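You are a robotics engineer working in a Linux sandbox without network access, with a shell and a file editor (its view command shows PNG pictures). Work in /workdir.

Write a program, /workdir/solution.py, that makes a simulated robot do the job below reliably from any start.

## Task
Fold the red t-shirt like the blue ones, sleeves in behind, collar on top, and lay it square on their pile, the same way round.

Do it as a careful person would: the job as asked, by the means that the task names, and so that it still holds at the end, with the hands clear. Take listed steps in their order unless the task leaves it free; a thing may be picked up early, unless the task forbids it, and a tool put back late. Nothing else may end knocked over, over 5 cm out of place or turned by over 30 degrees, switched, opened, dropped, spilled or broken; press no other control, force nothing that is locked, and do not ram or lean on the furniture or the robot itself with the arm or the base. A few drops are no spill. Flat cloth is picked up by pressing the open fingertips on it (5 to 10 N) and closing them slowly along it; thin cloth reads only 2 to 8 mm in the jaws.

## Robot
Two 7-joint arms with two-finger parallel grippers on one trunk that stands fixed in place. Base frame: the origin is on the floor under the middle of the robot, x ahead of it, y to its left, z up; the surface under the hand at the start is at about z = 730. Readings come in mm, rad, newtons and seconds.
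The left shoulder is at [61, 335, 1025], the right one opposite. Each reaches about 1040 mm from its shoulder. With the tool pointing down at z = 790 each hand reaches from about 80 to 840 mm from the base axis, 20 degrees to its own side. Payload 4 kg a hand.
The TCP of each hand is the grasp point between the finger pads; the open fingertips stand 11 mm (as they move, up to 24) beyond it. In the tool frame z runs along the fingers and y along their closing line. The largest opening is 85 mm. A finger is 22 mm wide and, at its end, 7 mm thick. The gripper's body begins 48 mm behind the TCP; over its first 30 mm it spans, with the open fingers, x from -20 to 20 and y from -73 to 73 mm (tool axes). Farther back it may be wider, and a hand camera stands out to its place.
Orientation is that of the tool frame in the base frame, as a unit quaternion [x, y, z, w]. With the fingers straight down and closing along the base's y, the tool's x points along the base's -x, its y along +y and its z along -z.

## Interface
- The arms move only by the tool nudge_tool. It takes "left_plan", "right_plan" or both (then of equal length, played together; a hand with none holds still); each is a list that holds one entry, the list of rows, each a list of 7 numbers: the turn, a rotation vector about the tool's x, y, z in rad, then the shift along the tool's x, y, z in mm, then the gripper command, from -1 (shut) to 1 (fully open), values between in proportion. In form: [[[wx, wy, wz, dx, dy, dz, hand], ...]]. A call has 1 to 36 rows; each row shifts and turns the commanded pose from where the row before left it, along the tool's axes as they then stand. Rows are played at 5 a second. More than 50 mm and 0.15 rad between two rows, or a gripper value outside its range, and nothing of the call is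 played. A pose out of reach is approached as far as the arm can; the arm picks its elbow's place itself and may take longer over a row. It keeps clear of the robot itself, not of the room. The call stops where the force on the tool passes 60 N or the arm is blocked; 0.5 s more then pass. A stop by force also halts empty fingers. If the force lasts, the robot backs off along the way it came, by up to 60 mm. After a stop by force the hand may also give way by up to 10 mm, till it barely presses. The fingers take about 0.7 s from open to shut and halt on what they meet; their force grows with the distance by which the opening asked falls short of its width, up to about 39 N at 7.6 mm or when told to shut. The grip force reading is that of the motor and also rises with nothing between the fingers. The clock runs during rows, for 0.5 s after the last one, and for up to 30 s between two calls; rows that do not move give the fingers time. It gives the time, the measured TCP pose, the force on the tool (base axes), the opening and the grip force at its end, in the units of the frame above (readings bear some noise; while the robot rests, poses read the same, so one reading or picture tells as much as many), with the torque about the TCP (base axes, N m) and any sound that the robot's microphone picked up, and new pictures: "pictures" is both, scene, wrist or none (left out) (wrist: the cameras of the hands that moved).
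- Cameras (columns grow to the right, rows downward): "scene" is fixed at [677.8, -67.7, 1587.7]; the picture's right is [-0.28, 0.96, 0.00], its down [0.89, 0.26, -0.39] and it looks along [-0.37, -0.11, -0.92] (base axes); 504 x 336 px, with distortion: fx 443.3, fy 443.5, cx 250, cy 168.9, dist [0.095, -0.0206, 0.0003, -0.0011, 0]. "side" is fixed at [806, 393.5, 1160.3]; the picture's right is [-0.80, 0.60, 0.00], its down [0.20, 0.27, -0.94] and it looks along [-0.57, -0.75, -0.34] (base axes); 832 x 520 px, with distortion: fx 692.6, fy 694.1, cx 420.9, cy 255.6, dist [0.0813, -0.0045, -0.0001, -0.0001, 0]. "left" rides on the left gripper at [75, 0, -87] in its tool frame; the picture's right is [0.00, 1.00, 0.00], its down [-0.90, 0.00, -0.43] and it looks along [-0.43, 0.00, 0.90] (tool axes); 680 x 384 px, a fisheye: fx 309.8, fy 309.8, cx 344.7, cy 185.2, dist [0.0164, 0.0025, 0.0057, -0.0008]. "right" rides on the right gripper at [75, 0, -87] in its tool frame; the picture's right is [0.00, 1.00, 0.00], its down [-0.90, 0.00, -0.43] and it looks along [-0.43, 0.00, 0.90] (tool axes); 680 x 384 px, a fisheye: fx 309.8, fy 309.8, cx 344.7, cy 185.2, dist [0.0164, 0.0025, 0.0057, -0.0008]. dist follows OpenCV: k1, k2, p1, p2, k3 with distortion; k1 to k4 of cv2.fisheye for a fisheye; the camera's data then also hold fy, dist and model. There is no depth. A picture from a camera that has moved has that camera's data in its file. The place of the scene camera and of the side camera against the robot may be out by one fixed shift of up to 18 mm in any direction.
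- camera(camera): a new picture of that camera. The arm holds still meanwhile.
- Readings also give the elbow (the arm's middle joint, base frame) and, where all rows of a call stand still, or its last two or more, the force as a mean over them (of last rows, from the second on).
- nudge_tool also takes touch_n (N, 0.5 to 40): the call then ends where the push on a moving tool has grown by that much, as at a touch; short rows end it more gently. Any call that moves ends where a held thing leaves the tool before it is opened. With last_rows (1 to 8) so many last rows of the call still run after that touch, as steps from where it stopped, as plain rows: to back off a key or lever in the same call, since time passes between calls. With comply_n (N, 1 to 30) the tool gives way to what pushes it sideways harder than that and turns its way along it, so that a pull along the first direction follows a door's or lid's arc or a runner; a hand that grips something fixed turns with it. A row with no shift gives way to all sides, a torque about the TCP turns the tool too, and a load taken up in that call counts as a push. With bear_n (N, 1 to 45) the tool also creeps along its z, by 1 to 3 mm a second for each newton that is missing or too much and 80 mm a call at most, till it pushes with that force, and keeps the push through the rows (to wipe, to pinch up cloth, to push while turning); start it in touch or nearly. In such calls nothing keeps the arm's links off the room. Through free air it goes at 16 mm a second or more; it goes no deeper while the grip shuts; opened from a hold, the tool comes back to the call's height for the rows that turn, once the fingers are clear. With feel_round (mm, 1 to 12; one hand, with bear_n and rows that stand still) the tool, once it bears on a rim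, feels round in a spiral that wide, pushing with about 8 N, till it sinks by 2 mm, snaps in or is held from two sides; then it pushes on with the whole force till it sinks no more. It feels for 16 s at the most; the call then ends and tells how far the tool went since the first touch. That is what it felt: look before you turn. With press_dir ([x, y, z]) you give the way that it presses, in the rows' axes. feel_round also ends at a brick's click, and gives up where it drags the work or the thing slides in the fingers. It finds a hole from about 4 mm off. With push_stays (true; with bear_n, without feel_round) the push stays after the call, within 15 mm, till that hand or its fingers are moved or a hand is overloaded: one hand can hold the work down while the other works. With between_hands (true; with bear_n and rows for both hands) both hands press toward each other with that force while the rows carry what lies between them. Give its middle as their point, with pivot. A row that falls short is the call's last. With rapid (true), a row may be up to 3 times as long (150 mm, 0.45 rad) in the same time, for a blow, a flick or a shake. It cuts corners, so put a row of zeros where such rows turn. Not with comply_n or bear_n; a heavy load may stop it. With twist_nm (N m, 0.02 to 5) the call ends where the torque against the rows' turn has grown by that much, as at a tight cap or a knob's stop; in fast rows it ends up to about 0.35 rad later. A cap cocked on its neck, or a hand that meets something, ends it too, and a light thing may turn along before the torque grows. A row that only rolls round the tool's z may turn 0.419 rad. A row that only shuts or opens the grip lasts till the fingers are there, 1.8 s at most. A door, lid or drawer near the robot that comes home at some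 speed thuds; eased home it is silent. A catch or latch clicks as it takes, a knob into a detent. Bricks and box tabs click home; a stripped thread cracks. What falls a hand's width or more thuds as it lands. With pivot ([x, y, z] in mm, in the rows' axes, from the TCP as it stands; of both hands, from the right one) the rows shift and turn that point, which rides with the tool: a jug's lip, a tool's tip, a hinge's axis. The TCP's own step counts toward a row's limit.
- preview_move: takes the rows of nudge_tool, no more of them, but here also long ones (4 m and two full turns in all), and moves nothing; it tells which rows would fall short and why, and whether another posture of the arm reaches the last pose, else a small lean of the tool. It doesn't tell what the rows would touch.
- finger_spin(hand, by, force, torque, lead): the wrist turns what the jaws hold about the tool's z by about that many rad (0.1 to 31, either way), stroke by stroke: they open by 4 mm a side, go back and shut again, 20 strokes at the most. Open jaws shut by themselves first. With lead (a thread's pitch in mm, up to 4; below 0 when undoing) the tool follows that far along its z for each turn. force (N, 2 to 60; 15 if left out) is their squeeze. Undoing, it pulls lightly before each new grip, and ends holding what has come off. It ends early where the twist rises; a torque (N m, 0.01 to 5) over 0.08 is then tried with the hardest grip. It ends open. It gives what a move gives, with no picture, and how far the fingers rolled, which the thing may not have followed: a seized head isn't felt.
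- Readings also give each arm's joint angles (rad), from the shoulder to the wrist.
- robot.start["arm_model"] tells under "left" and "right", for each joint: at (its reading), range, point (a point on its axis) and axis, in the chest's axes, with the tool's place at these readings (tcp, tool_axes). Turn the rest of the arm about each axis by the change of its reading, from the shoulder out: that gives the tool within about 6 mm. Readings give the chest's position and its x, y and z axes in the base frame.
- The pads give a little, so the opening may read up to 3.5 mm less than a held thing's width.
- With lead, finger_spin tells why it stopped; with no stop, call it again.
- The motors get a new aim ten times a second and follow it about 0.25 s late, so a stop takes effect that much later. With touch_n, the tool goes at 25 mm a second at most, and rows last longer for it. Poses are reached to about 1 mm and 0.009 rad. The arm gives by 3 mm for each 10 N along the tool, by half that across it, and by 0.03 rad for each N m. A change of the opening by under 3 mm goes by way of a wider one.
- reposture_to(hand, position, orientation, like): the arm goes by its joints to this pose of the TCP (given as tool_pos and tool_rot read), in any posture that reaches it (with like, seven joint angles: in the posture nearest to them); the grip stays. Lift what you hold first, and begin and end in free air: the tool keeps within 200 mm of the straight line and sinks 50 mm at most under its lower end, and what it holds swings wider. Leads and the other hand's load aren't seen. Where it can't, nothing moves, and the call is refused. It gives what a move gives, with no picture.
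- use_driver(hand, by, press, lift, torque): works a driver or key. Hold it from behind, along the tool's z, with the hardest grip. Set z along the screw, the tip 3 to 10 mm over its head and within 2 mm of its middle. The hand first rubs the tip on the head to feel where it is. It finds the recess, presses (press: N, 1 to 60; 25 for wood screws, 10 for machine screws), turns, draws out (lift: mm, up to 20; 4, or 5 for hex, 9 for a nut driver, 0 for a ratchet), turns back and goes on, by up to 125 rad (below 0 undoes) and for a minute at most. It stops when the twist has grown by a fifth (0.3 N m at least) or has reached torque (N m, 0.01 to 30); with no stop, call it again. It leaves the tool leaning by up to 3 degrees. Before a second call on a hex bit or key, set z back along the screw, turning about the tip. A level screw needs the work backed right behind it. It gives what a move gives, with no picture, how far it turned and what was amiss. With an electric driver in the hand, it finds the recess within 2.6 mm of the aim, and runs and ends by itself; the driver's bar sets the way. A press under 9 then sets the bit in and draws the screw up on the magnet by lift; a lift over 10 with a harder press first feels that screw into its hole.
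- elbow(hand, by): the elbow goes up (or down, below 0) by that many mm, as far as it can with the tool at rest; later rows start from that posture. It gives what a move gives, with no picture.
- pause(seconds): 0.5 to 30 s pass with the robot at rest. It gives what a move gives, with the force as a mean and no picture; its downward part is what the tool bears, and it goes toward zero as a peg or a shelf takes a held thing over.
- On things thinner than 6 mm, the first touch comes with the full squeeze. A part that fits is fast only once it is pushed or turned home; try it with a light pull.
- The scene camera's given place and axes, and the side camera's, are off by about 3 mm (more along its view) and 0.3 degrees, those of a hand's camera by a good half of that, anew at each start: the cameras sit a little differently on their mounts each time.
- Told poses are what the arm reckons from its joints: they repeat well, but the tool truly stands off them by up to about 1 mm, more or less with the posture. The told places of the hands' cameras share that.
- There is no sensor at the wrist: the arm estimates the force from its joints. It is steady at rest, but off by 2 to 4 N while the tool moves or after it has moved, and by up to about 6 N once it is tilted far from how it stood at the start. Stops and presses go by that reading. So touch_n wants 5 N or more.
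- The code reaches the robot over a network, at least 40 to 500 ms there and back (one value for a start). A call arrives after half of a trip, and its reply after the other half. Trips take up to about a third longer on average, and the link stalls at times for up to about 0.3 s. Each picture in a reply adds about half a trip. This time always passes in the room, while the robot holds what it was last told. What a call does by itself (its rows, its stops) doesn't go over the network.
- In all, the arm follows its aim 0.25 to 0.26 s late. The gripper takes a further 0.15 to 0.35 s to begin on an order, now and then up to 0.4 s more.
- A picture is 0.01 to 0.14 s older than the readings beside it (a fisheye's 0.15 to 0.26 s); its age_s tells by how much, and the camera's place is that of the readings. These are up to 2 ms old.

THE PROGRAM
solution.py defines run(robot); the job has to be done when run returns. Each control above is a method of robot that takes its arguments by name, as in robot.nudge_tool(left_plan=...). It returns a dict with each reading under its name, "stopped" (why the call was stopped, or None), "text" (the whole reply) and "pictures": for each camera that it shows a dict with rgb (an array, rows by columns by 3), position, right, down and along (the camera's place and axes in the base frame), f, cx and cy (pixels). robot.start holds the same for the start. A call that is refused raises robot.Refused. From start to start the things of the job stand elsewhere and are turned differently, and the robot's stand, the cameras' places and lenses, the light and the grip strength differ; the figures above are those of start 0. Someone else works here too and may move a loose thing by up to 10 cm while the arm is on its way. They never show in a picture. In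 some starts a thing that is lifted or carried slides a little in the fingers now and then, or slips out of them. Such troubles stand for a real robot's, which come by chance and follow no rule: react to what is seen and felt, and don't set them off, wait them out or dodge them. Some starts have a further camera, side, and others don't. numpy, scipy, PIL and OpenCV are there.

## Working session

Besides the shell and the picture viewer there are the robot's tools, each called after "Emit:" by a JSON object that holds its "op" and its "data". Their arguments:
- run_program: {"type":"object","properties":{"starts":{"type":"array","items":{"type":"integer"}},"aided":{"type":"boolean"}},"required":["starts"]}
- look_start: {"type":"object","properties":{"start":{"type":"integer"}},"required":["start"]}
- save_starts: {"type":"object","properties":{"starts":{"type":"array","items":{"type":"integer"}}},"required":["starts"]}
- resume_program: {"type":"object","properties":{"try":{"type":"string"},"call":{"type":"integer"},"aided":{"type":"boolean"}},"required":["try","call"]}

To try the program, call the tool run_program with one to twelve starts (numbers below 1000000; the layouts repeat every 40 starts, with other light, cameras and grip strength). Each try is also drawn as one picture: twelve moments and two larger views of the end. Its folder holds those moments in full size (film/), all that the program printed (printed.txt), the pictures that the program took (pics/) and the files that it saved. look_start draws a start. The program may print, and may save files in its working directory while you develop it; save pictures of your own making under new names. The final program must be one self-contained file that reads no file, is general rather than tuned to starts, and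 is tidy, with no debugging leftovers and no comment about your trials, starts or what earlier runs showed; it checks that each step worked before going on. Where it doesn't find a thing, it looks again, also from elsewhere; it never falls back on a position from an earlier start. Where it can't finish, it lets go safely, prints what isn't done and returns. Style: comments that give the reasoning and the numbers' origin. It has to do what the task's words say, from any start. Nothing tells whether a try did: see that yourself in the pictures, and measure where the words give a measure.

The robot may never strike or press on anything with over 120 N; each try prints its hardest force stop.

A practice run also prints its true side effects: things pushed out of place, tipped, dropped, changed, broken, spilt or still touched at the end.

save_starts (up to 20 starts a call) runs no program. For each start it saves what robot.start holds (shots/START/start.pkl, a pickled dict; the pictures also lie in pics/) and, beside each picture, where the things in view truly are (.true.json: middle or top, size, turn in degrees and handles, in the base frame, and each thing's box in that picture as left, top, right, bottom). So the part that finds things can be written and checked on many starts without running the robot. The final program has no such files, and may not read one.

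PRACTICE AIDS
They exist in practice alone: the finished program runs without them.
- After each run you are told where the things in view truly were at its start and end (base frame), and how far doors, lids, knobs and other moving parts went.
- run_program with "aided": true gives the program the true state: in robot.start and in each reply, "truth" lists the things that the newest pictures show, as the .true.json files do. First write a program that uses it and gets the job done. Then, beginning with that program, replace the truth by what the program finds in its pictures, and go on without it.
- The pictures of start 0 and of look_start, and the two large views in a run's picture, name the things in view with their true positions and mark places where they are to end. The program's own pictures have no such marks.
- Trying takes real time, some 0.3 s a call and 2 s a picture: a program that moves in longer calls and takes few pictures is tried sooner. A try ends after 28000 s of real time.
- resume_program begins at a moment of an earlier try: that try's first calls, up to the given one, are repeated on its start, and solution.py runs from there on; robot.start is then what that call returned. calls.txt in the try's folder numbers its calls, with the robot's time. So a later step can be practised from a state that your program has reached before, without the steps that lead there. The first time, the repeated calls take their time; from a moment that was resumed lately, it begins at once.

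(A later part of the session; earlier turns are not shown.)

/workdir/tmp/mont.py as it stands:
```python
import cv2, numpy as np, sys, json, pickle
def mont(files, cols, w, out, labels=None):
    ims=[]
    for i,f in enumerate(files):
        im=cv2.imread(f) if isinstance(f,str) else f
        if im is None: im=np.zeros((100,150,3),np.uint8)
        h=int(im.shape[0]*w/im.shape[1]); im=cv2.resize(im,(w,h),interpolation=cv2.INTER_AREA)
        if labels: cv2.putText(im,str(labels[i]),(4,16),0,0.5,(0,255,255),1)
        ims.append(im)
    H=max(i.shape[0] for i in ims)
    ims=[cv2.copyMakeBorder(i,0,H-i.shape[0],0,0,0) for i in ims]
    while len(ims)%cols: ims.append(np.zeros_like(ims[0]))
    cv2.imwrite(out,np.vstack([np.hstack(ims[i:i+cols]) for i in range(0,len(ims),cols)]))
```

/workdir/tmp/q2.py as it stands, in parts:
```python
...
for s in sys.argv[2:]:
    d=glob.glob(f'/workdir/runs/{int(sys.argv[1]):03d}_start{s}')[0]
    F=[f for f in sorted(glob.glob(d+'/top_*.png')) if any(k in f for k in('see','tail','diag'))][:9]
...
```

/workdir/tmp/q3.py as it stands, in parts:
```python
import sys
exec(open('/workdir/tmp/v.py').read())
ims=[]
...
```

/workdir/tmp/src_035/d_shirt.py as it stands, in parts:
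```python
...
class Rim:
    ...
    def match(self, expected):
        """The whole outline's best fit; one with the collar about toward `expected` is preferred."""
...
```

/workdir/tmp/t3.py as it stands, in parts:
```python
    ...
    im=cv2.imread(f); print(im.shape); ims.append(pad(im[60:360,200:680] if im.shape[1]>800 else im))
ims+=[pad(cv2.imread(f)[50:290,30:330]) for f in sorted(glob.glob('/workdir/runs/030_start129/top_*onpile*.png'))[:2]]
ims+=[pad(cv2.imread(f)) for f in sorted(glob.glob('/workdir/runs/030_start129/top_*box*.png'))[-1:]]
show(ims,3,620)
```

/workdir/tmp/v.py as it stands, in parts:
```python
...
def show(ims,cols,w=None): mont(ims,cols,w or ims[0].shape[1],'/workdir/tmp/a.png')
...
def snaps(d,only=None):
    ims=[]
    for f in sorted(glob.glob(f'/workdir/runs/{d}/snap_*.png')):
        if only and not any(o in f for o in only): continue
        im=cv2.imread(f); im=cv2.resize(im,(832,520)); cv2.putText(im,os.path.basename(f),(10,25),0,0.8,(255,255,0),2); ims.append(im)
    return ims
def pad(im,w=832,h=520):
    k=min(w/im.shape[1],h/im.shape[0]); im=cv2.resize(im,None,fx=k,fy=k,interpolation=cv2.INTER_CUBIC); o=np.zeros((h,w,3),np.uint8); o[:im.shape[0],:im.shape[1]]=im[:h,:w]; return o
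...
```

```bash
cd /workdir; for d in runs/035_*; do echo "== $d"; grep -E "^STEP|^diagonal|SETBACK|^SEE|PACKET|^pass_on|^landing|^DONE|^MATCH" $d/log.txt | awk '/^SEE/{ if(seen) next; seen=1} /^STEP/{seen=0} {print}' | sed -e 's/corner 0 shoulder 0//' -e "s/{.*//" -e 's/shoulder (.*//' | cut -c1-135; done
```

```text
== runs/035_start200
SEE box (555-118.1j) 66.8 270.0 216.7 sticks [ 6.8 16.  11. ] print off (177.1+55.4j) 19.3
MATCH score 45.9 way 69.9 side -1  front 0 
STEP open_out
diagonal: span 771.4 score 117.5 way 129.6 side 1 corner off 114.9 
SEE box (542.9-45.8j) 70.5 703.5 513.1 sticks [92.  40.1 92.1] print off (-19.4+46j) 100.0
MATCH score 105.1 way 94.0 side -1  front 101 
STEP fold_lengthwise
SEE box (583.6-22j) 42.8 679.4 281.9 sticks [ 3.1 11.7  4.6] print off (-3.1+15.9j) 100.0
STEP fold_across
SEE box (503-99j) 42.0 380.3 291.2 sticks [ 5.9  4.3 10. ] print off (1.2+6.7j) 99.4
STEP lay_on_pile
landing 156.2 0.0
SEE box (622.2-472.5j) 1.1 314.9 293.9 sticks [2.9 2.8 3.7] print off (65.5+8.2j) 100.0
PACKET misfit 501.0 [ 53.7+18.4j  65.5+13.2j 113.5 +5.8j 125.3 +0.5j] mends 0
STEP draw_square
SEE box (527.5-477.1j) -0.0 370.0 298.0 sticks [6. 6. 2.] print off (0.8+4.5j) 100.0
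PACKET misfit 45.9 [-10.4+11.5j  -4.3 +2.j   -5.9 +3.8j   0.3 -5.7j] mends 1
DONE
== runs/035_start204
SEE box (546.7+98.6j) 71.6 264.4 215.7 sticks [ 6.3  8.9 10.1] print off (109.2-5.6j) 17.4
MATCH score 47.5 way 79.3 side -1  front 0 
STEP open_out
diagonal: span 738.6 score 90.6 way 126.5 side 1 corner off 105.5 
SEE box (518.2+153.7j) 66.0 722.2 494.3 sticks [100.3  33.  145.1] print off (-20.8+51.3j) 99.6
MATCH score 96.5 way 92.5 side -1  front 101 
STEP fold_lengthwise
SEE box (584.8+215.4j) 50.0 684.4 296.4 sticks [14.6  3.5  8.2] print off (-8.3-11j) 100.0
STEP fold_across
SEE box (523+142j) 50.2 378.5 301.1 sticks [1.8 4.4 5.6] print off (-12.1-10j) 100.0
STEP lay_on_pile
landing 155.8 0.0
SEE box (617.5-269.4j) -1.5 285.7 321.2 sticks [ 6.1  5.1 15.1] print off (106.4-7.2j) 100.0
PACKET misfit 476.0 [ 27.1+15.4j  31.1-16.4j 115. +11.9j 119. -19.9j] mends 0
STEP draw_square
SEE box (529.5-261.5j) 0.8 348.4 336.5 sticks [ 8.5 16.   9.4] print off (21.8-5.4j) 99.0
PACKET misfit 188.5 [-37. +34.8j -19.1-11.9j -11.3+16.3j   6.6-30.4j] mends 1
STEP draw_square
SEE box (547.3-257.1j) -3.6 379.4 321.0 sticks [10.7  6.1 14.9] print off (12.5-15.3j) 99.3
PACKET misfit 126.4 [ 9.1+18.5j  1.4-13.j   3.4+27.6j -4.3 -3.9j] mends 2
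STEP draw_square
SEE box (537.4-253.4j) -4.6 382.5 334.5 sticks [19.9  5.2 14. ] print off (-0.8-24.7j) 98.8
PACKET misfit 180.3 [  3.4+25.3j -10.1-19.5j  -5.2+40.8j -18.8 -4.j ] mends 3
STEP draw_square
SEE box (535.1-253.5j) -4.0 381.6 335.2 sticks [20.9  5.8 13.5] print off (-4.7-22.2j) 98.5
PACKET misfit 183.4 [ -0.9+27.6j -11.1-18.1j  -8.7+39.1j -18.9 -6.6j] mends 4
MATCH score 58.7 way -65.9 side -1  front 1 
== runs/035_start206
SEE box (418.9-354.6j) 60.9 271.0 216.4 sticks [ 7.8  7.2 10.7] print off (206.6+50.5j) 22.5
MATCH score 44.0 way 68.6 side -1  front 0 
STEP open_out
diagonal: span 798.1 score 103.4 way 125.6 side 1 corner off 100.3 
SEE box (562-279.7j) -1.4 523.0 681.3 sticks [32.  38.5 17.4] print off (-121.2+99.4j) 100.0
MATCH score 122.9 way 87.4 side -1  front 101 
STEP fold_lengthwise
SEE box (519.1-276.6j) 46.2 693.5 295.9 sticks [14.3 11.7  8.3] print off (-2.3+9.3j) 100.0
STEP fold_across
SEE box (456.3-363j) 50.3 382.8 315.2 sticks [ 3.6 24.1  6. ] print off (1.8+25.3j) 98.1
MATCH score 61.0 way 111.2 side 1  front 1 
STEP open_out
SETBACK the right hand did not get to its place
SEE box (455.9-362.5j) 50.2 382.6 316.3 sticks [ 3.6 22.5  5.6] print off (1.7+25.8j) 98.0
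MATCH score 61.0 way 111.5 side 1  front 1 
STEP open_out
SETBACK the right hand did not get to its place
SEE box (455.9-362.5j) 50.2 382.6 316.3 sticks [ 3.6 22.5  5.9] print off (1.9+25.7j) 98.8
MATCH score 61.1 way 111.0 side 1  front 1 
STEP open_out
diagonal: span 536.0 score 65.3 way 128.7 side 1 corner off 358.1 
pass_on
SETBACK the left hand did not get to its place
SEE box (735-324.2j) -0.0 334.0 504.0 sticks [142.  26.  36.] print off (185.5-155j) 1.5
MATCH score 67.4 way 129.7 side 1  front 0 
== runs/035_start208
SEE box (491.9+32j) 41.1 265.9 216.2 sticks [7.2 7.2 8.1] print off (111.4-7.8j) 12.2
MATCH score 50.6 way 140.7 side -1  front 0 
STEP open_out
diagonal: span 751.9 score 97.2 way 130.2 side 1 corner off 130.8 
SEE box (636.8+92.4j) -3.4 510.2 689.6 sticks [29.9 99.5 26.5] print off (-98.9+114j) 84.7
MATCH score 82.5 way 105.0 side -1  front 101 
STEP open_out
diagonal: span 801.2 score 108.6 way 131.5 side 1 corner off 89.6 
SEE box (578.6+106.9j) 71.0 702.1 505.4 sticks [ 88.9  53.4 104.7] print off (-14.6+57.6j) 100.0
MATCH score 96.0 way 98.3 side -1  front 101 
STEP open_out
diagonal: span 743.6 score 93.8 way 133.0 side 1 corner off 141.3 
SEE box (642.6+122.6j) -2.1 531.0 640.1 sticks [40.3 26.7 26.2] print off (-127.3+75.8j) 87.2
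MATCH score 95.6 way 84.1 side -1  front 101 
STEP fold_lengthwise
SEE box (602.4+131.7j) 37.1 684.0 274.8 sticks [ 7.5 10.8  9. ] print off (0.5+15.1j) 100.0
STEP fold_across
SEE box (521.6+71j) 34.4 377.4 284.3 sticks [4.7 8.2 4.4] print off (2.9+7j) 99.1
STEP lay_on_pile
landing 157.2 0.0
SEE box (713.1-311.5j) -3.3 332.3 299.1 sticks [12.8  3.7  2.6] print off (54.2+8.1j) 100.0
PACKET misfit 533.1 [ 88.3+3.1j  89.3-7.7j 132.3+1.9j 133.3-8.8j] mends 0
STEP draw_square
SEE box (597-305.6j) -3.9 380.8 308.1 sticks [9.5 9.7 3.9] print off (3.4+11j) 100.0
PACKET misfit 79.4 [-2.1 +4.6j -4.3-15.3j -6.6 +7.2j -8.7-12.7j] mends 1
STEP draw_square
SEE box (598.5-308.3j) -0.8 382.3 306.6 sticks [3.6 9.4 7.1] print off (14.7+17.5j) 100.0
PACKET misfit 98.0 [ -8.1+11.3j   6.2 -6.7j -13.7 -6.6j   0.6-24.5j] mends 2
STEP draw_square
SEE box (597.4-305.1j) -4.0 380.0 309.9 sticks [11.2 11.3  3.8] print off (6.5+18.6j) 100.0
PACKET misfit 86.5 [-1.6 +5.5j -4.7-16.1j -5.4 +9.2j -8.4-12.4j] mends 3
DONE
== runs/035_start211
SEE box (531.2+108.4j) 51.8 267.6 209.9 sticks [6.4 7.1 8. ] print off (181.5+29.1j) 3.5
MATCH score 52.9 way 157.8 side -1  front 0 
STEP open_out
diagonal: span 751.1 score 101.0 way 128.6 side 1 corner off 128.9 
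SEE box (599.7+161.5j) -2.3 519.4 650.4 sticks [36.7 48.8 13.9] print off (-107.7+89.4j) 96.7
MATCH score 100.7 way 99.9 side -1  front 101 
STEP open_out
diagonal: span 674.8 score 108.7 way 136.3 side 1 corner off 186.8 
SEE box (481+162.8j) 58.6 635.9 469.0 sticks [108.3  21.8 122.5] print off (-24.8+38.6j) 59.6
MATCH score 91.5 way 91.9 side -1  front 101 
STEP open_out
diagonal: span 574.3 score 51.8 way 57.1 side -1 corner off 207.8 shoulder None
pass_on
SEE box (545.5+119.1j) 51.7 323.8 593.6 sticks [ 23.9 105.   94.5] print off (-358.6+354.1j) 0.0
MATCH score 63.1 way -53.8 side -1  front 0 
STEP open_out
diagonal: span 760.3 score 55.8 way 148.1 side 1 corner off 231.8 shoulder None
pass_on
SEE box (620.9+34.4j) 36.5 274.4 719.2 sticks [38.3 25.2 19.2] print off (-421.7+341.8j) 0.0
MATCH score 78.5 way -138.8 side 1  front 0 
== runs/035_start214
SEE box (544.5-373.3j) -3.5 222.2 268.8 sticks [ 8.2  6.2 12.8] print off (78+96.9j) 22.7
MATCH score 48.1 way 79.3 side -1  front 0 
STEP open_out
diagonal: span 764.1 score 99.8 way 128.6 side 1 corner off 109.0 
SEE box (647.7-275.7j) -4.3 532.8 689.2 sticks [34.8 44.9 27.7] print off (-121.4+106.4j) 100.0
MATCH score 120.9 way 88.0 side -1  front 101 
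STEP fold_lengthwise
SEE box (621.6-276.2j) 52.4 683.6 286.0 sticks [9.  4.5 7.6] print off (-3.2+0.1j) 100.0
STEP fold_across
SEE box (559.5-366.4j) 51.9 374.8 286.7 sticks [2.  4.6 6.2] print off (3.6-0j) 100.0
STEP lay_on_pile
landing 28.9 150.0
SEE box (573.9-643.4j) -25.2 305.1 409.3 sticks [ 5.7 20.9 20.9] print off (89-65.8j) 46.9
PACKET misfit 641.9 [  9.9 +86.j  -90.  -22.5j  87.9+160.5j -12.  +52.j ] mends 0
MATCH score 66.9 way -5.7 side -1  front 1 
== runs/035_start218
SEE box (508.8+58.6j) 63.4 270.1 217.3 sticks [ 8.  11.6 12.5] print off (115.8+52.4j) 4.7
MATCH score 53.8 way 168.2 side -1  front 0 
STEP open_out
diagonal: span 747.8 score 98.0 way 130.5 side 1 corner off 122.8 
SEE box (550.6+118.4j) -1.8 534.0 665.3 sticks [34.1 35.2 23.5] print off (-113.9+86.4j) 100.0
MATCH score 104.7 way 94.3 side -1  front 101 
STEP fold_lengthwise
SEE box (549.5+149.5j) 45.0 685.9 271.5 sticks [7.1 7.1 1.4] print off (3.1+19.5j) 100.0
STEP fold_across
SEE box (471.4+82j) 45.5 370.1 282.6 sticks [5.3 6.3 3.9] print off (8.6+9.7j) 99.9
STEP lay_on_pile
landing 155.6 0.0
SEE box (525.6-357j) 3.6 310.4 278.3 sticks [2.2 3.6 3.1] print off (69.8+20.3j) 100.0
PACKET misfit 581.8 [ 67.9 -2.6j  82.2 +4.4j 131.1-18.5j 145.5-11.5j] mends 0
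STEP draw_square
SEE box (416.8-360.1j) -0.0 372.0 282.0 sticks [4. 2. 2.] print off (2.8+23.1j) 100.0
PACKET misfit 92.4 [-1.2-12.5j -4.3 -9.5j  0.1 -8.4j -3.  -5.4j] mends 1
STEP draw_square
SEE box (421.8-360.1j) -0.0 378.0 282.0 sticks [6. 6. 2.] print off (6.8+23.1j) 100.0
PACKET misfit 92.4 [ 6.8-12.6j  3.7 -9.6j  2.1 -8.4j -1.  -5.5j] mends 2
STEP draw_square
SEE box (429.8-360.1j) 0.0 374.0 282.0 sticks [2. 4. 2.] print off (16.6+27.3j) 100.0
PACKET misfit 109.3 [12.8-12.7j  9.7 -9.7j 12.1 -8.6j  9.  -5.6j] mends 3
STEP draw_square
SEE box (432.8-360.1j) -0.0 376.0 282.0 sticks [2. 4. 2.] print off (18.5+31.2j) 100.0
PACKET misfit 124.9 [16.8-12.7j 13.7 -9.7j 14.1 -8.6j 11.  -5.6j] mends 4
MATCH score 66.4 way 62.9 side 1  front 1 
== runs/035_start220
SEE box (434.1-283.8j) -13.3 219.3 268.4 sticks [ 6.1  5.6 11.1] print off (82+98.9j) 22.7
MATCH score 47.6 way 71.0 side -1  front 0 
STEP open_out
diagonal: span 785.8 score 94.5 way 128.1 side 1 corner off 129.6 
SEE box (552.1-189.2j) -0.5 536.2 672.0 sticks [27.1 34.2 21.5] print off (-122.2+105.4j) 100.0
MATCH score 110.1 way 91.7 side -1  front 101 
STEP fold_lengthwise
SEE box (502.7-157.7j) 47.9 678.1 294.3 sticks [8.2 3.3 4.2] print off (-4.1-12.2j) 100.0
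STEP fold_across
SEE box (431.6-240.3j) 46.2 370.2 301.5 sticks [2.7 3.3 4.6] print off (3.8-16.2j) 100.0
STEP lay_on_pile
landing 156.0 0.0
SEE box (482.9-631j) -0.0 280.0 316.0 sticks [8. 4. 2.] print off (100.7-13j) 100.0
PACKET misfit 533.6 [ 31.3 +4.6j  39.3-21.3j 125.4 -2.5j 133.4-28.4j] mends 0
STEP draw_square
SEE box (394.3-616j) -4.3 356.8 318.6 sticks [10.6  3.4  2.3] print off (18.7-15.7j) 100.0
PACKET misfit 114.4 [ -7.6 +6.2j -23.2-22.j   10. +23.7j  -5.6 -4.6j] mends 1
STEP draw_square
SEE box (383.9-617.3j) -0.5 356.9 318.0 sticks [6.7 7.3 2.4] print off (15.6-11.1j) 100.0
PACKET misfit 112.4 [-28.1+16.2j -23. -11.8j -10.9+10.5j  -5.8-17.5j] mends 2
STEP draw_square
SEE box (398.7-619.8j) -2.6 375.0 304.5 sticks [4.4 3.  2.2] print off (10.2-7.9j) 100.0
PACKET misfit 57.9 [ 1.5 +0.6j -4.7-13.8j  0.6 +8.3j -5.6 -6.2j] mends 3
DONE
== runs/035_start226
SEE box (569.9-71.1j) 66.6 266.7 218.4 sticks [ 7.7 11.3  9.7] print off (169.2+50.6j) 19.2
MATCH score 44.7 way 75.0 side -1  front 0 
STEP open_out
diagonal: span 789.4 score 90.1 way 127.1 side 1 corner off 142.4 
SEE box (537.5+10.5j) 72.3 710.3 504.5 sticks [94.  42.2 87.6] print off (-15.3+56.6j) 100.0
MATCH score 109.0 way 86.4 side -1  front 101 
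STEP fold_lengthwise
SEE box (571.1+50.3j) 44.8 693.4 275.0 sticks [ 8.1  2.4 11.7] print off (-5.8+8.3j) 100.0
STEP fold_across
SEE box (501.1-10.5j) 47.2 371.1 283.7 sticks [2.9 2.  2.1] print off (2.4+5.2j) 98.3
STEP lay_on_pile
landing 156.8 0.0
SEE box (644.2-422.4j) -0.0 298.0 310.0 sticks [ 4.  8. 24.] print off (109+8j) 100.0
PACKET misfit 515.8 [ 15.1+19.8j  49.5 +3.3j  94.5-13.4j 129. -29.8j] mends 0
STEP draw_square
SEE box (556.9-414.6j) -2.0 373.5 325.3 sticks [ 2.7 12.8 20.4] print off (25.6-5.1j) 99.7
PACKET misfit 150.4 [-29.6+23.7j  -4.8 -9.1j -26.5 -4.8j  -1.6-37.6j] mends 1
STEP draw_square
SEE box (558.5-408.5j) -4.6 369.0 328.3 sticks [7.3 8.5 7.3] print off (14.7-6.9j) 99.1
PACKET misfit 146.8 [-23.4+23.4j -13. -13.1j -16.6+11.8j  -6.2-24.8j] mends 2
STEP draw_square
SEE box (555.4-410j) -2.4 369.9 327.9 sticks [ 4.4 11.2 12. ] print off (16.9-3.5j) 98.7
PACKET misfit 145.1 [-32.4+28.2j  -9.5 -7.3j -25.8 +2.3j  -2.9-33.1j] mends 3
STEP draw_square
SEE box (553.5-410.6j) -1.7 368.0 327.3 sticks [ 3.4 11.9 11.3] print off (18.9-2.2j) 99.3
PACKET misfit 149.3 [-37.3+29.j  -10.5 -5.6j -28.5 -1.2j  -1.6-35.7j] mends 4
MATCH score 67.1 way -125.4 side 1  front 1 
== runs/035_start228
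SEE box (406.6-129.9j) 43.4 274.2 216.3 sticks [10.4 28.9 21.3] print off (144.7+26.4j) 16.7
MATCH score 53.3 way 150.2 side -1  front 0 
STEP open_out
diagonal: span 764.5 score 92.6 way 129.5 side 1 corner off 135.0 
SEE box (486-41.7j) 69.7 703.3 503.1 sticks [94.2 45.2 96.7] print off (-16.7+51.6j) 100.0
MATCH score 98.3 way 92.6 side -1  front 101 
STEP fold_lengthwise
SETBACK the right hand holds no cloth
SEE box (555.6-25.2j) -1.9 524.1 667.4 sticks [32.5 44.8 17.7] print off (-105.9+92.7j) 97.8
MATCH score 93.6 way 91.4 side -1  front 101 
STEP fold_lengthwise
SEE box (538.2-0.6j) 46.0 678.6 291.4 sticks [10.8  1.9  2.4] print off (1.7+9.4j) 99.3
STEP fold_across
SEE box (461.6-66.8j) 48.1 377.2 293.1 sticks [2.8 3.9 4.4] print off (-1.5+3.7j) 99.9
STEP lay_on_pile
landing 155.0 0.0
SEE box (499.6-480.4j) 2.6 283.7 335.4 sticks [19.8  4.6 19.2] print off (112-2.7j) 98.3
PACKET misfit 458.6 [ 13.8+30.j   26.2-13.1j 102.3+19.6j 114.6-23.6j] mends 0
STEP draw_square
SEE box (419.5-483.1j) -1.0 336.7 334.9 sticks [11.   1.8  8.4] print off (43.7+1.6j) 95.1
PACKET misfit 171.5 [-29.2+18.2j -38. -24.5j   6.2+27.1j  -2.7-15.6j] mends 1
STEP draw_square
SEE box (443.4-476.2j) -0.0 340.0 344.0 sticks [20.  4. 12.] print off (59.9+7.2j) 67.0
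PACKET misfit 208.0 [-6.5+32.5j -9.4-19.5j 25.5+35.4j 22.6-16.6j] mends 2
STEP draw_square
SEE box (421.7-475.4j) 1.3 357.3 348.6 sticks [19.   2.8 20.2] print off (33.2+6j) 98.4
PACKET misfit 226.3 [-23.4+39.7j -18.6-16.8j  -8.7+34.7j  -3.9-21.8j] mends 3
STEP draw_square
SEE box (436.4-474.2j) -0.0 362.0 352.0 sticks [28.  6. 20.] print off (41.4+5.5j) 86.6
PACKET misfit 240.0 [-2.4+38.4j -5.4-21.5j  7.6+41.5j  4.6-18.5j] mends 4
MATCH score 65.8 way 145.8 side 1  front 101 
== runs/035_start234
SEE box (629+120.7j) -10.4 218.0 268.1 sticks [12.9  4.6 10.6] print off (102.2+77.7j) 17.3
MATCH score 46.2 way 75.5 side -1  front 0 
STEP open_out
diagonal: span 775.0 score 116.7 way 129.4 side 1 corner off 130.2 
SEE box (693.7+157.6j) -2.4 524.3 678.4 sticks [32.7 65.3 20.9] print off (-112.7+96.8j) 100.0
MATCH score 99.4 way 96.1 side -1  front 101 
STEP open_out
diagonal: span 755.9 score 111.1 way 135.7 side 1 corner off 123.5 
SEE box (703.3+162.7j) -0.2 552.2 650.9 sticks [29.7 34.8 23.2] print off (-130.3+105.5j) 96.8
MATCH score 92.2 way 82.9 side -1  front 101 
STEP fold_lengthwise
SEE box (650.2+138.4j) 33.5 677.8 308.6 sticks [ 6.4 16.2  4.7] print off (3.3+3.1j) 100.0
MATCH score 67.4 way -150.9 side -1  front 1 
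STEP open_out
diagonal: span 586.1 score 108.5 way 136.9 side 1 corner off 195.9 
pass_on
SEE box (624.5+63.1j) 38.4 365.7 566.6 sticks [  4.1 149.5  84.1] print off (-476.4+338.5j) 0.0
MATCH score 74.4 way -112.6 side -1  front 0 
== runs/035_start239
SEE box (574.2-137.4j) -1.4 218.0 262.9 sticks [12.4  5.9 12.6] print off (69+50.7j) 18.5
MATCH score 46.2 way 86.5 side -1  front 0 
STEP open_out
diagonal: span 754.4 score 87.8 way 124.2 side 1 corner off 125.3 
SEE box (594.8-80.3j) -2.8 521.4 649.5 sticks [27.8 25.9 20.1] print off (-106.9+88.9j) 100.0
MATCH score 100.0 way 87.0 side -1  front 101 
STEP fold_lengthwise
SEE box (557.5-56.5j) 48.6 663.7 282.2 sticks [ 9.3  4.  11. ] print off (-6.7-16.7j) 100.0
STEP fold_across
SEE box (477.9-137.5j) 48.0 379.7 310.7 sticks [18.   2.1  7.3] print off (-8.3-31.9j) 100.0
MATCH score 63.3 way 108.8 side 1  front 1 
STEP open_out
SETBACK the left hand did not get to its place
SEE box (667.2-13.6j) 52.0 460.5 258.3 sticks [32.1 14.8 27.2] print off (-7.1-61.2j) 12.2
MATCH score 65.0 way 138.2 side 1  front 0 
STEP open_out
SETBACK a move was stopped: stopped in row 10 (right hand): the held thing left the tool; the commanded pose is now the measured one
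SEE box (659.9-8.1j) 47.4 464.4 247.2 sticks [33.9 22.3 38.7] print off (28-25.5j) 5.4
MATCH score 63.9 way -19.8 side -1  front 0 
STEP open_out
SETBACK the left hand holds no cloth
SEE box (568.5-141.5j) 25.1 237.6 300.6 sticks [28.6 13.9 18.7] print off (-338.4+369.6j) 0.0
MATCH score 63.1 way 30.1 side -1  front 0 
```

```bash
cd /workdir; cat > tmp/q4.py <<'E'
import sys
exec(open('/workdir/tmp/v.py').read())
ims=[]
for s in sys.argv[2:]:
    d=glob.glob(f'/workdir/runs/{int(sys.argv[1]):03d}_start{s}')[0]
    B=sorted(glob.glob(d+'/top_*box*.png')); O=sorted(glob.glob(d+'/top_*onpile*.png'))
    S=[f for f in sorted(glob.glob(d+'/snap_*.png')) if 'hang' in f or 'laid' in f][:2]
    row=[]
    for f in B[-1:]+S+O[:2]+O[-1:]:
        im=cv2.imread(f)
        if 'box' in f:
            m=(im[...,2].astype(int)-im[...,1]>45)&(im[...,0]>im[...,1]-5)&(im[...,1]<150); ys,xs=np.nonzero(m); cy,cx=int(np.median(ys)),int(np.median(xs))
            im=np.pad(im,((170,170),(170,170),(0,0)))[cy+20:cy+320,cx+20:cx+320]
        if 'onpile' in f: im=im[10:310,20:320]
        if 'snap' in f:
            m=(im[...,2].astype(int)-im[...,1]>40)&(im[...,0]>im[...,1]-5); ys,xs=np.nonzero(m); cy,cx=(int(np.median(ys)),int(np.median(xs))) if len(ys) else (200,200); r=150 if im.shape[1]>600 else 130
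            im=np.pad(im,((r,r),(r,r),(0,0)))[cy:cy+2*r,cx:cx+2*r]
        im=pad(im,330,330); cv2.putText(im,s+' '+os.path.basename(f)[4:14],(3,322),0,0.55,(255,0,0),2); row.append(im)
    ims+=row+[np.zeros((330,330,3),np.uint8)]*(6-len(row))
show(ims,6,330)
E
python3 tmp/q4.py 35 200 218 204 220 226 228
```

```text
(no output)
```

View /workdir/tmp/a.png

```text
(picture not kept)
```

```bash
cd /workdir; for s in 200 208 218 204 220 226 228; do echo == $s; grep -A7 "STEP lay_on_pile" runs/035_start$s/log.txt | grep nudge | head -4 | cut -c1-150;  grep -A4 "STEP fold_across" runs/035_start$s/log.txt | grep nudge | sed -n 2p | cut -c1-150; done
```

```text
== 200
  #69 nudge t=207.8 real=1785 L(444,7,15) r42 l16 o54.0 F2 sw15 R(608,-171,15) r42 l16 o54.4 F1 sw59 ey-310
  #70 nudge t=212.9 real=1922 L(450,-2,10) r42 l17 o10.1 F10 sw20 R(604,-167,10) r42 l16 o7.6 F10 sw60 ey-310
  #71 nudge t=217.9 real=2052 L(468,-359,269) r-1 l26 o8.0 F3 sw7 R(467,-585,281) r-1 l0 o6.7 F3 sw17 ey-437
  #73 nudge t=221.5 real=2163 L(676,-370,63) r-2 l47 o8.4 F5 sw33 R(675,-591,58) r-1 l22 o6.3 F3 sw19 ey-474
  #62 nudge t=182.2 real=1539 L(495,16,7) r-47 l0 o6.7 F8 sw37 R(615,-112,7) r-47 l0 o6.3 F8 sw12 ey-216
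== 208
  #130 nudge t=424.7 real=3951 L(475,186,14) r34 l16 o54.3 F2 sw24 R(609,-9,15) r34 l16 o54.3 F2 sw18 ey-183
  #131 nudge t=429.1 real=4020 L(480,178,12) r34 l16 o10.4 F13 sw28 R(604,-2,10) r35 l16 o8.5 F10 sw19 ey-181
  #132 nudge t=434.3 real=4116 L(561,-186,274) r-3 l13 o9.2 F5 sw7 R(549,-405,283) r-3 l1 o7.5 F5 sw12 ey-348
  #134 nudge t=438.2 real=4181 L(766,-202,64) r-4 l34 o9.2 F4 sw12 R(754,-418,61) r-3 l22 o7.5 F4 sw15 ey-352
  #123 nudge t=397.6 real=3793 L(520,177,6) r-53 l0 o8.5 F7 sw49 R(622,47,7) r-53 l0 o8.5 F9 sw10 ey-108
== 218
  #71 nudge t=237.5 real=1881 L(401,183,15) r46 l16 o54.0 F1 sw10 R(572,16,15) r46 l16 o54.5 F3 sw44 ey-181
  #72 nudge t=242.2 real=1979 L(407,176,13) r45 l17 o7.2 F13 sw1 R(565,24,12) r47 l16 o8.5 F13 sw47 ey-181
  #73 nudge t=247.5 real=2104 L(374,-239,268) r1 l1 o6.8 F4 sw22 R(373,-457,274) r1 l1 o7.2 F6 sw1 ey-347
  #75 nudge t=251.8 real=2211 L(571,-241,63) r0 l22 o6.8 F6 sw48 R(576,-458,61) r2 l22 o7.2 F5 sw7 ey-377
  #64 nudge t=209.4 real=1644 L(466,185,7) r-45 l0 o8.0 F7 sw1 R(586,66,7) r-45 l1 o7.2 F8 sw14 ey-115
== 204
  #71 nudge t=232.4 real=1984 L(442,245,15) r50 l16 o54.9 F1 sw20 R(637,82,14) r50 l13 o54.3 F1 sw26 ey-156
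  #72 nudge t=237.0 real=2102 L(447,240,10) r50 l17 o8.1 F9 sw30 R(634,90,9) r50 l14 o7.2 F9 sw27 ey-155
  #73 nudge t=242.2 real=2232 L(491,-144,272) r-2 l1 o6.3 F3 sw5 R(490,-382,280) r-2 l1 o6.9 F2 sw8 ey-340
  #75 nudge t=246.2 real=2305 L(703,-149,56) r-2 l22 o6.3 F4 sw13 R(699,-389,59) r-2 l22 o6.9 F7 sw12 ey-342
  #64 nudge t=204.3 real=1741 L(485,255,6) r-40 l1 o7.5 F10 sw29 R(643,128,7) r-40 l7 o6.9 F7 sw7 ey-74
== 220
  #70 nudge t=211.1 real=1811 L(353,-134,17) r46 l16 o54.0 F3 sw6 R(538,-310,15) r46 l16 o54.5 F2 sw108 ey-434
  #71 nudge t=216.1 real=1916 L(358,-144,11) r46 l17 o7.5 F10 sw7 R(534,-305,12) r46 l16 o10.5 F17 sw111 ey-435
  #72 nudge t=220.9 real=2014 L(361,-494,254) r-1 l39 o5.5 F3 sw6 R(360,-735,265) r-1 l0 o7.5 F3 sw47 ey-517
  #74 nudge t=224.6 real=2099 L(557,-504,58) r-2 l60 o6.0 F6 sw55 R(556,-742,59) r-1 l22 o7.2 F12 sw67 ey-591
  #63 nudge t=187.6 real=1592 L(404,-121,7) r-42 l0 o8.0 F7 sw35 R(552,-254,7) r-42 l0 o7.5 F8 sw49 ey-334
== 226
  #68 nudge t=216.8 real=1926 L(430,87,15) r47 l16 o54.1 F2 sw28 R(606,-75,15) r47 l16 o53.6 F4 sw39 ey-229
  #69 nudge t=221.2 real=2015 L(434,83,9) r47 l17 o6.0 F10 sw33 R(602,-68,11) r48 l16 o7.3 F13 sw40 ey-227
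  #70 nudge t=226.1 real=2122 L(539,-295,263) r-6 l23 o3.1 F3 sw7 R(517,-520,268) r-6 l1 o6.8 F4 sw1 ey-402
  #72 nudge t=229.6 real=2204 L(739,-316,59) r-7 l46 o3.1 F7 sw25 R(716,-539,59) r-6 l22 o6.8 F12 sw4 ey-425
  #61 nudge t=191.8 real=1677 L(485,93,7) r-45 l0 o5.7 F9 sw34 R(612,-33,7) r-45 l0 o4.7 F8 sw4 ey-157
== 228
  #79 nudge t=245.4 real=1939 L(389,36,15) r48 l16 o54.0 F3 sw36 R(570,-130,14) r48 l16 o54.0 F2 sw82 ey-297
  #80 nudge t=249.6 real=2017 L(391,30,6) r48 l16 o6.4 F11 sw42 R(566,-125,11) r49 l16 o8.4 F12 sw84 ey-298
  #81 nudge t=254.6 real=2115 L(383,-368,271) r0 l21 o5.6 F5 sw7 R(385,-602,278) r1 l1 o8.0 F3 sw21 ey-425
  #83 nudge t=258.0 real=2194 L(588,-367,57) r-0 l37 o5.6 F3 sw24 R(592,-600,59) r1 l22 o7.6 F13 sw29 ey-491
  #72 nudge t=220.9 real=1741 L(442,40,6) r-44 l0 o7.2 F10 sw46 R(587,-95,6) r-44 l0 o6.0 F9 sw34 ey-224
```

```bash
cd /workdir; cat > tmp/q5.py <<'E'
import sys,re
exec(open('/workdir/tmp/v.py').read())
ims=[]
for s in sys.argv[2:]:
    d=glob.glob(f'/workdir/runs/{int(sys.argv[1]):03d}_start{s}')[0]
    L=open(d+'/log.txt').read().split('\n')
    sees=[]
    for l in L:
        g=re.match(r'SEE box \(([^)]*)\) (\S+) (\S+) (\S+) .*\) (\S+)$',l)
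        if g and float(g[5])>70 and float(g[4])<350: sees.append((complex(g[1]),float(g[2]),float(g[3]),float(g[4])))
    B=sorted(glob.glob(d+'/top_*box*.png'))
    u=[sees[0]]+[b for a,b in zip(sees,sees[1:]) if abs(a[2]-b[2])>50]
    col=[]
    for f,(m,a,l,w) in zip(B[:2],u):
        x1,y1=map(int,f[:-4].split('_')[-2:]); im=cv2.imread(f); way=np.exp(1j*np.radians(a)); H=730 if l>500 else 420
        own=(l/2+20-np.arange(H))[:,None]+1j*(180-np.arange(360))
        p=m+way*own
        o=cv2.remap(im,((y1-p.imag)/2).astype('f4'),((x1-p.real)/2).astype('f4'),cv2.INTER_CUBIC)
        o=np.clip((o.astype(float)-20)*1.5,0,255).astype('u1')
        cv2.line(o,(180,0),(180,15),(0,255,0)); cv2.putText(o,s,(3,20),0,0.6,(255,0,0),2); col.append(o)
    c=np.vstack(col); ims.append(np.pad(c,((0,1150-len(c)),(0,0),(0,0))))
cv2.imwrite('/workdir/tmp/a.png',np.hstack(ims))
E
python3 tmp/q5.py 35 200 218 220 204 226 228; cp tmp/a.png tmp/b.png; python3 - <<'E'
import sys; sys.path.insert(0,'/workdir/tmp')
exec(open('/workdir/tmp/v.py').read())
ims=[cv2.imread(glob.glob(f'/workdir/runs/035_start{s}/snap_01_hang.png')[0]) for s in (204,226,228,208)]
out=[]
for im in ims:
    m=(im[...,2].astype(int)-im[...,1]>40)&(im[...,0]>im[...,1]-5); ys,xs=np.nonzero(m); cy,cx=int(np.median(ys)),int(np.median(xs)); r=140
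    out.append(cv2.resize(np.pad(im,((r,r),(r,r),(0,0)))[cy:cy+2*r,cx:cx+2*r],(500,500),interpolation=cv2.INTER_CUBIC))
cv2.imwrite('/workdir/tmp/a.png',np.clip(np.hstack(out)*1.4,0,255).astype('u1'))
E
```

```text
(no output)
```

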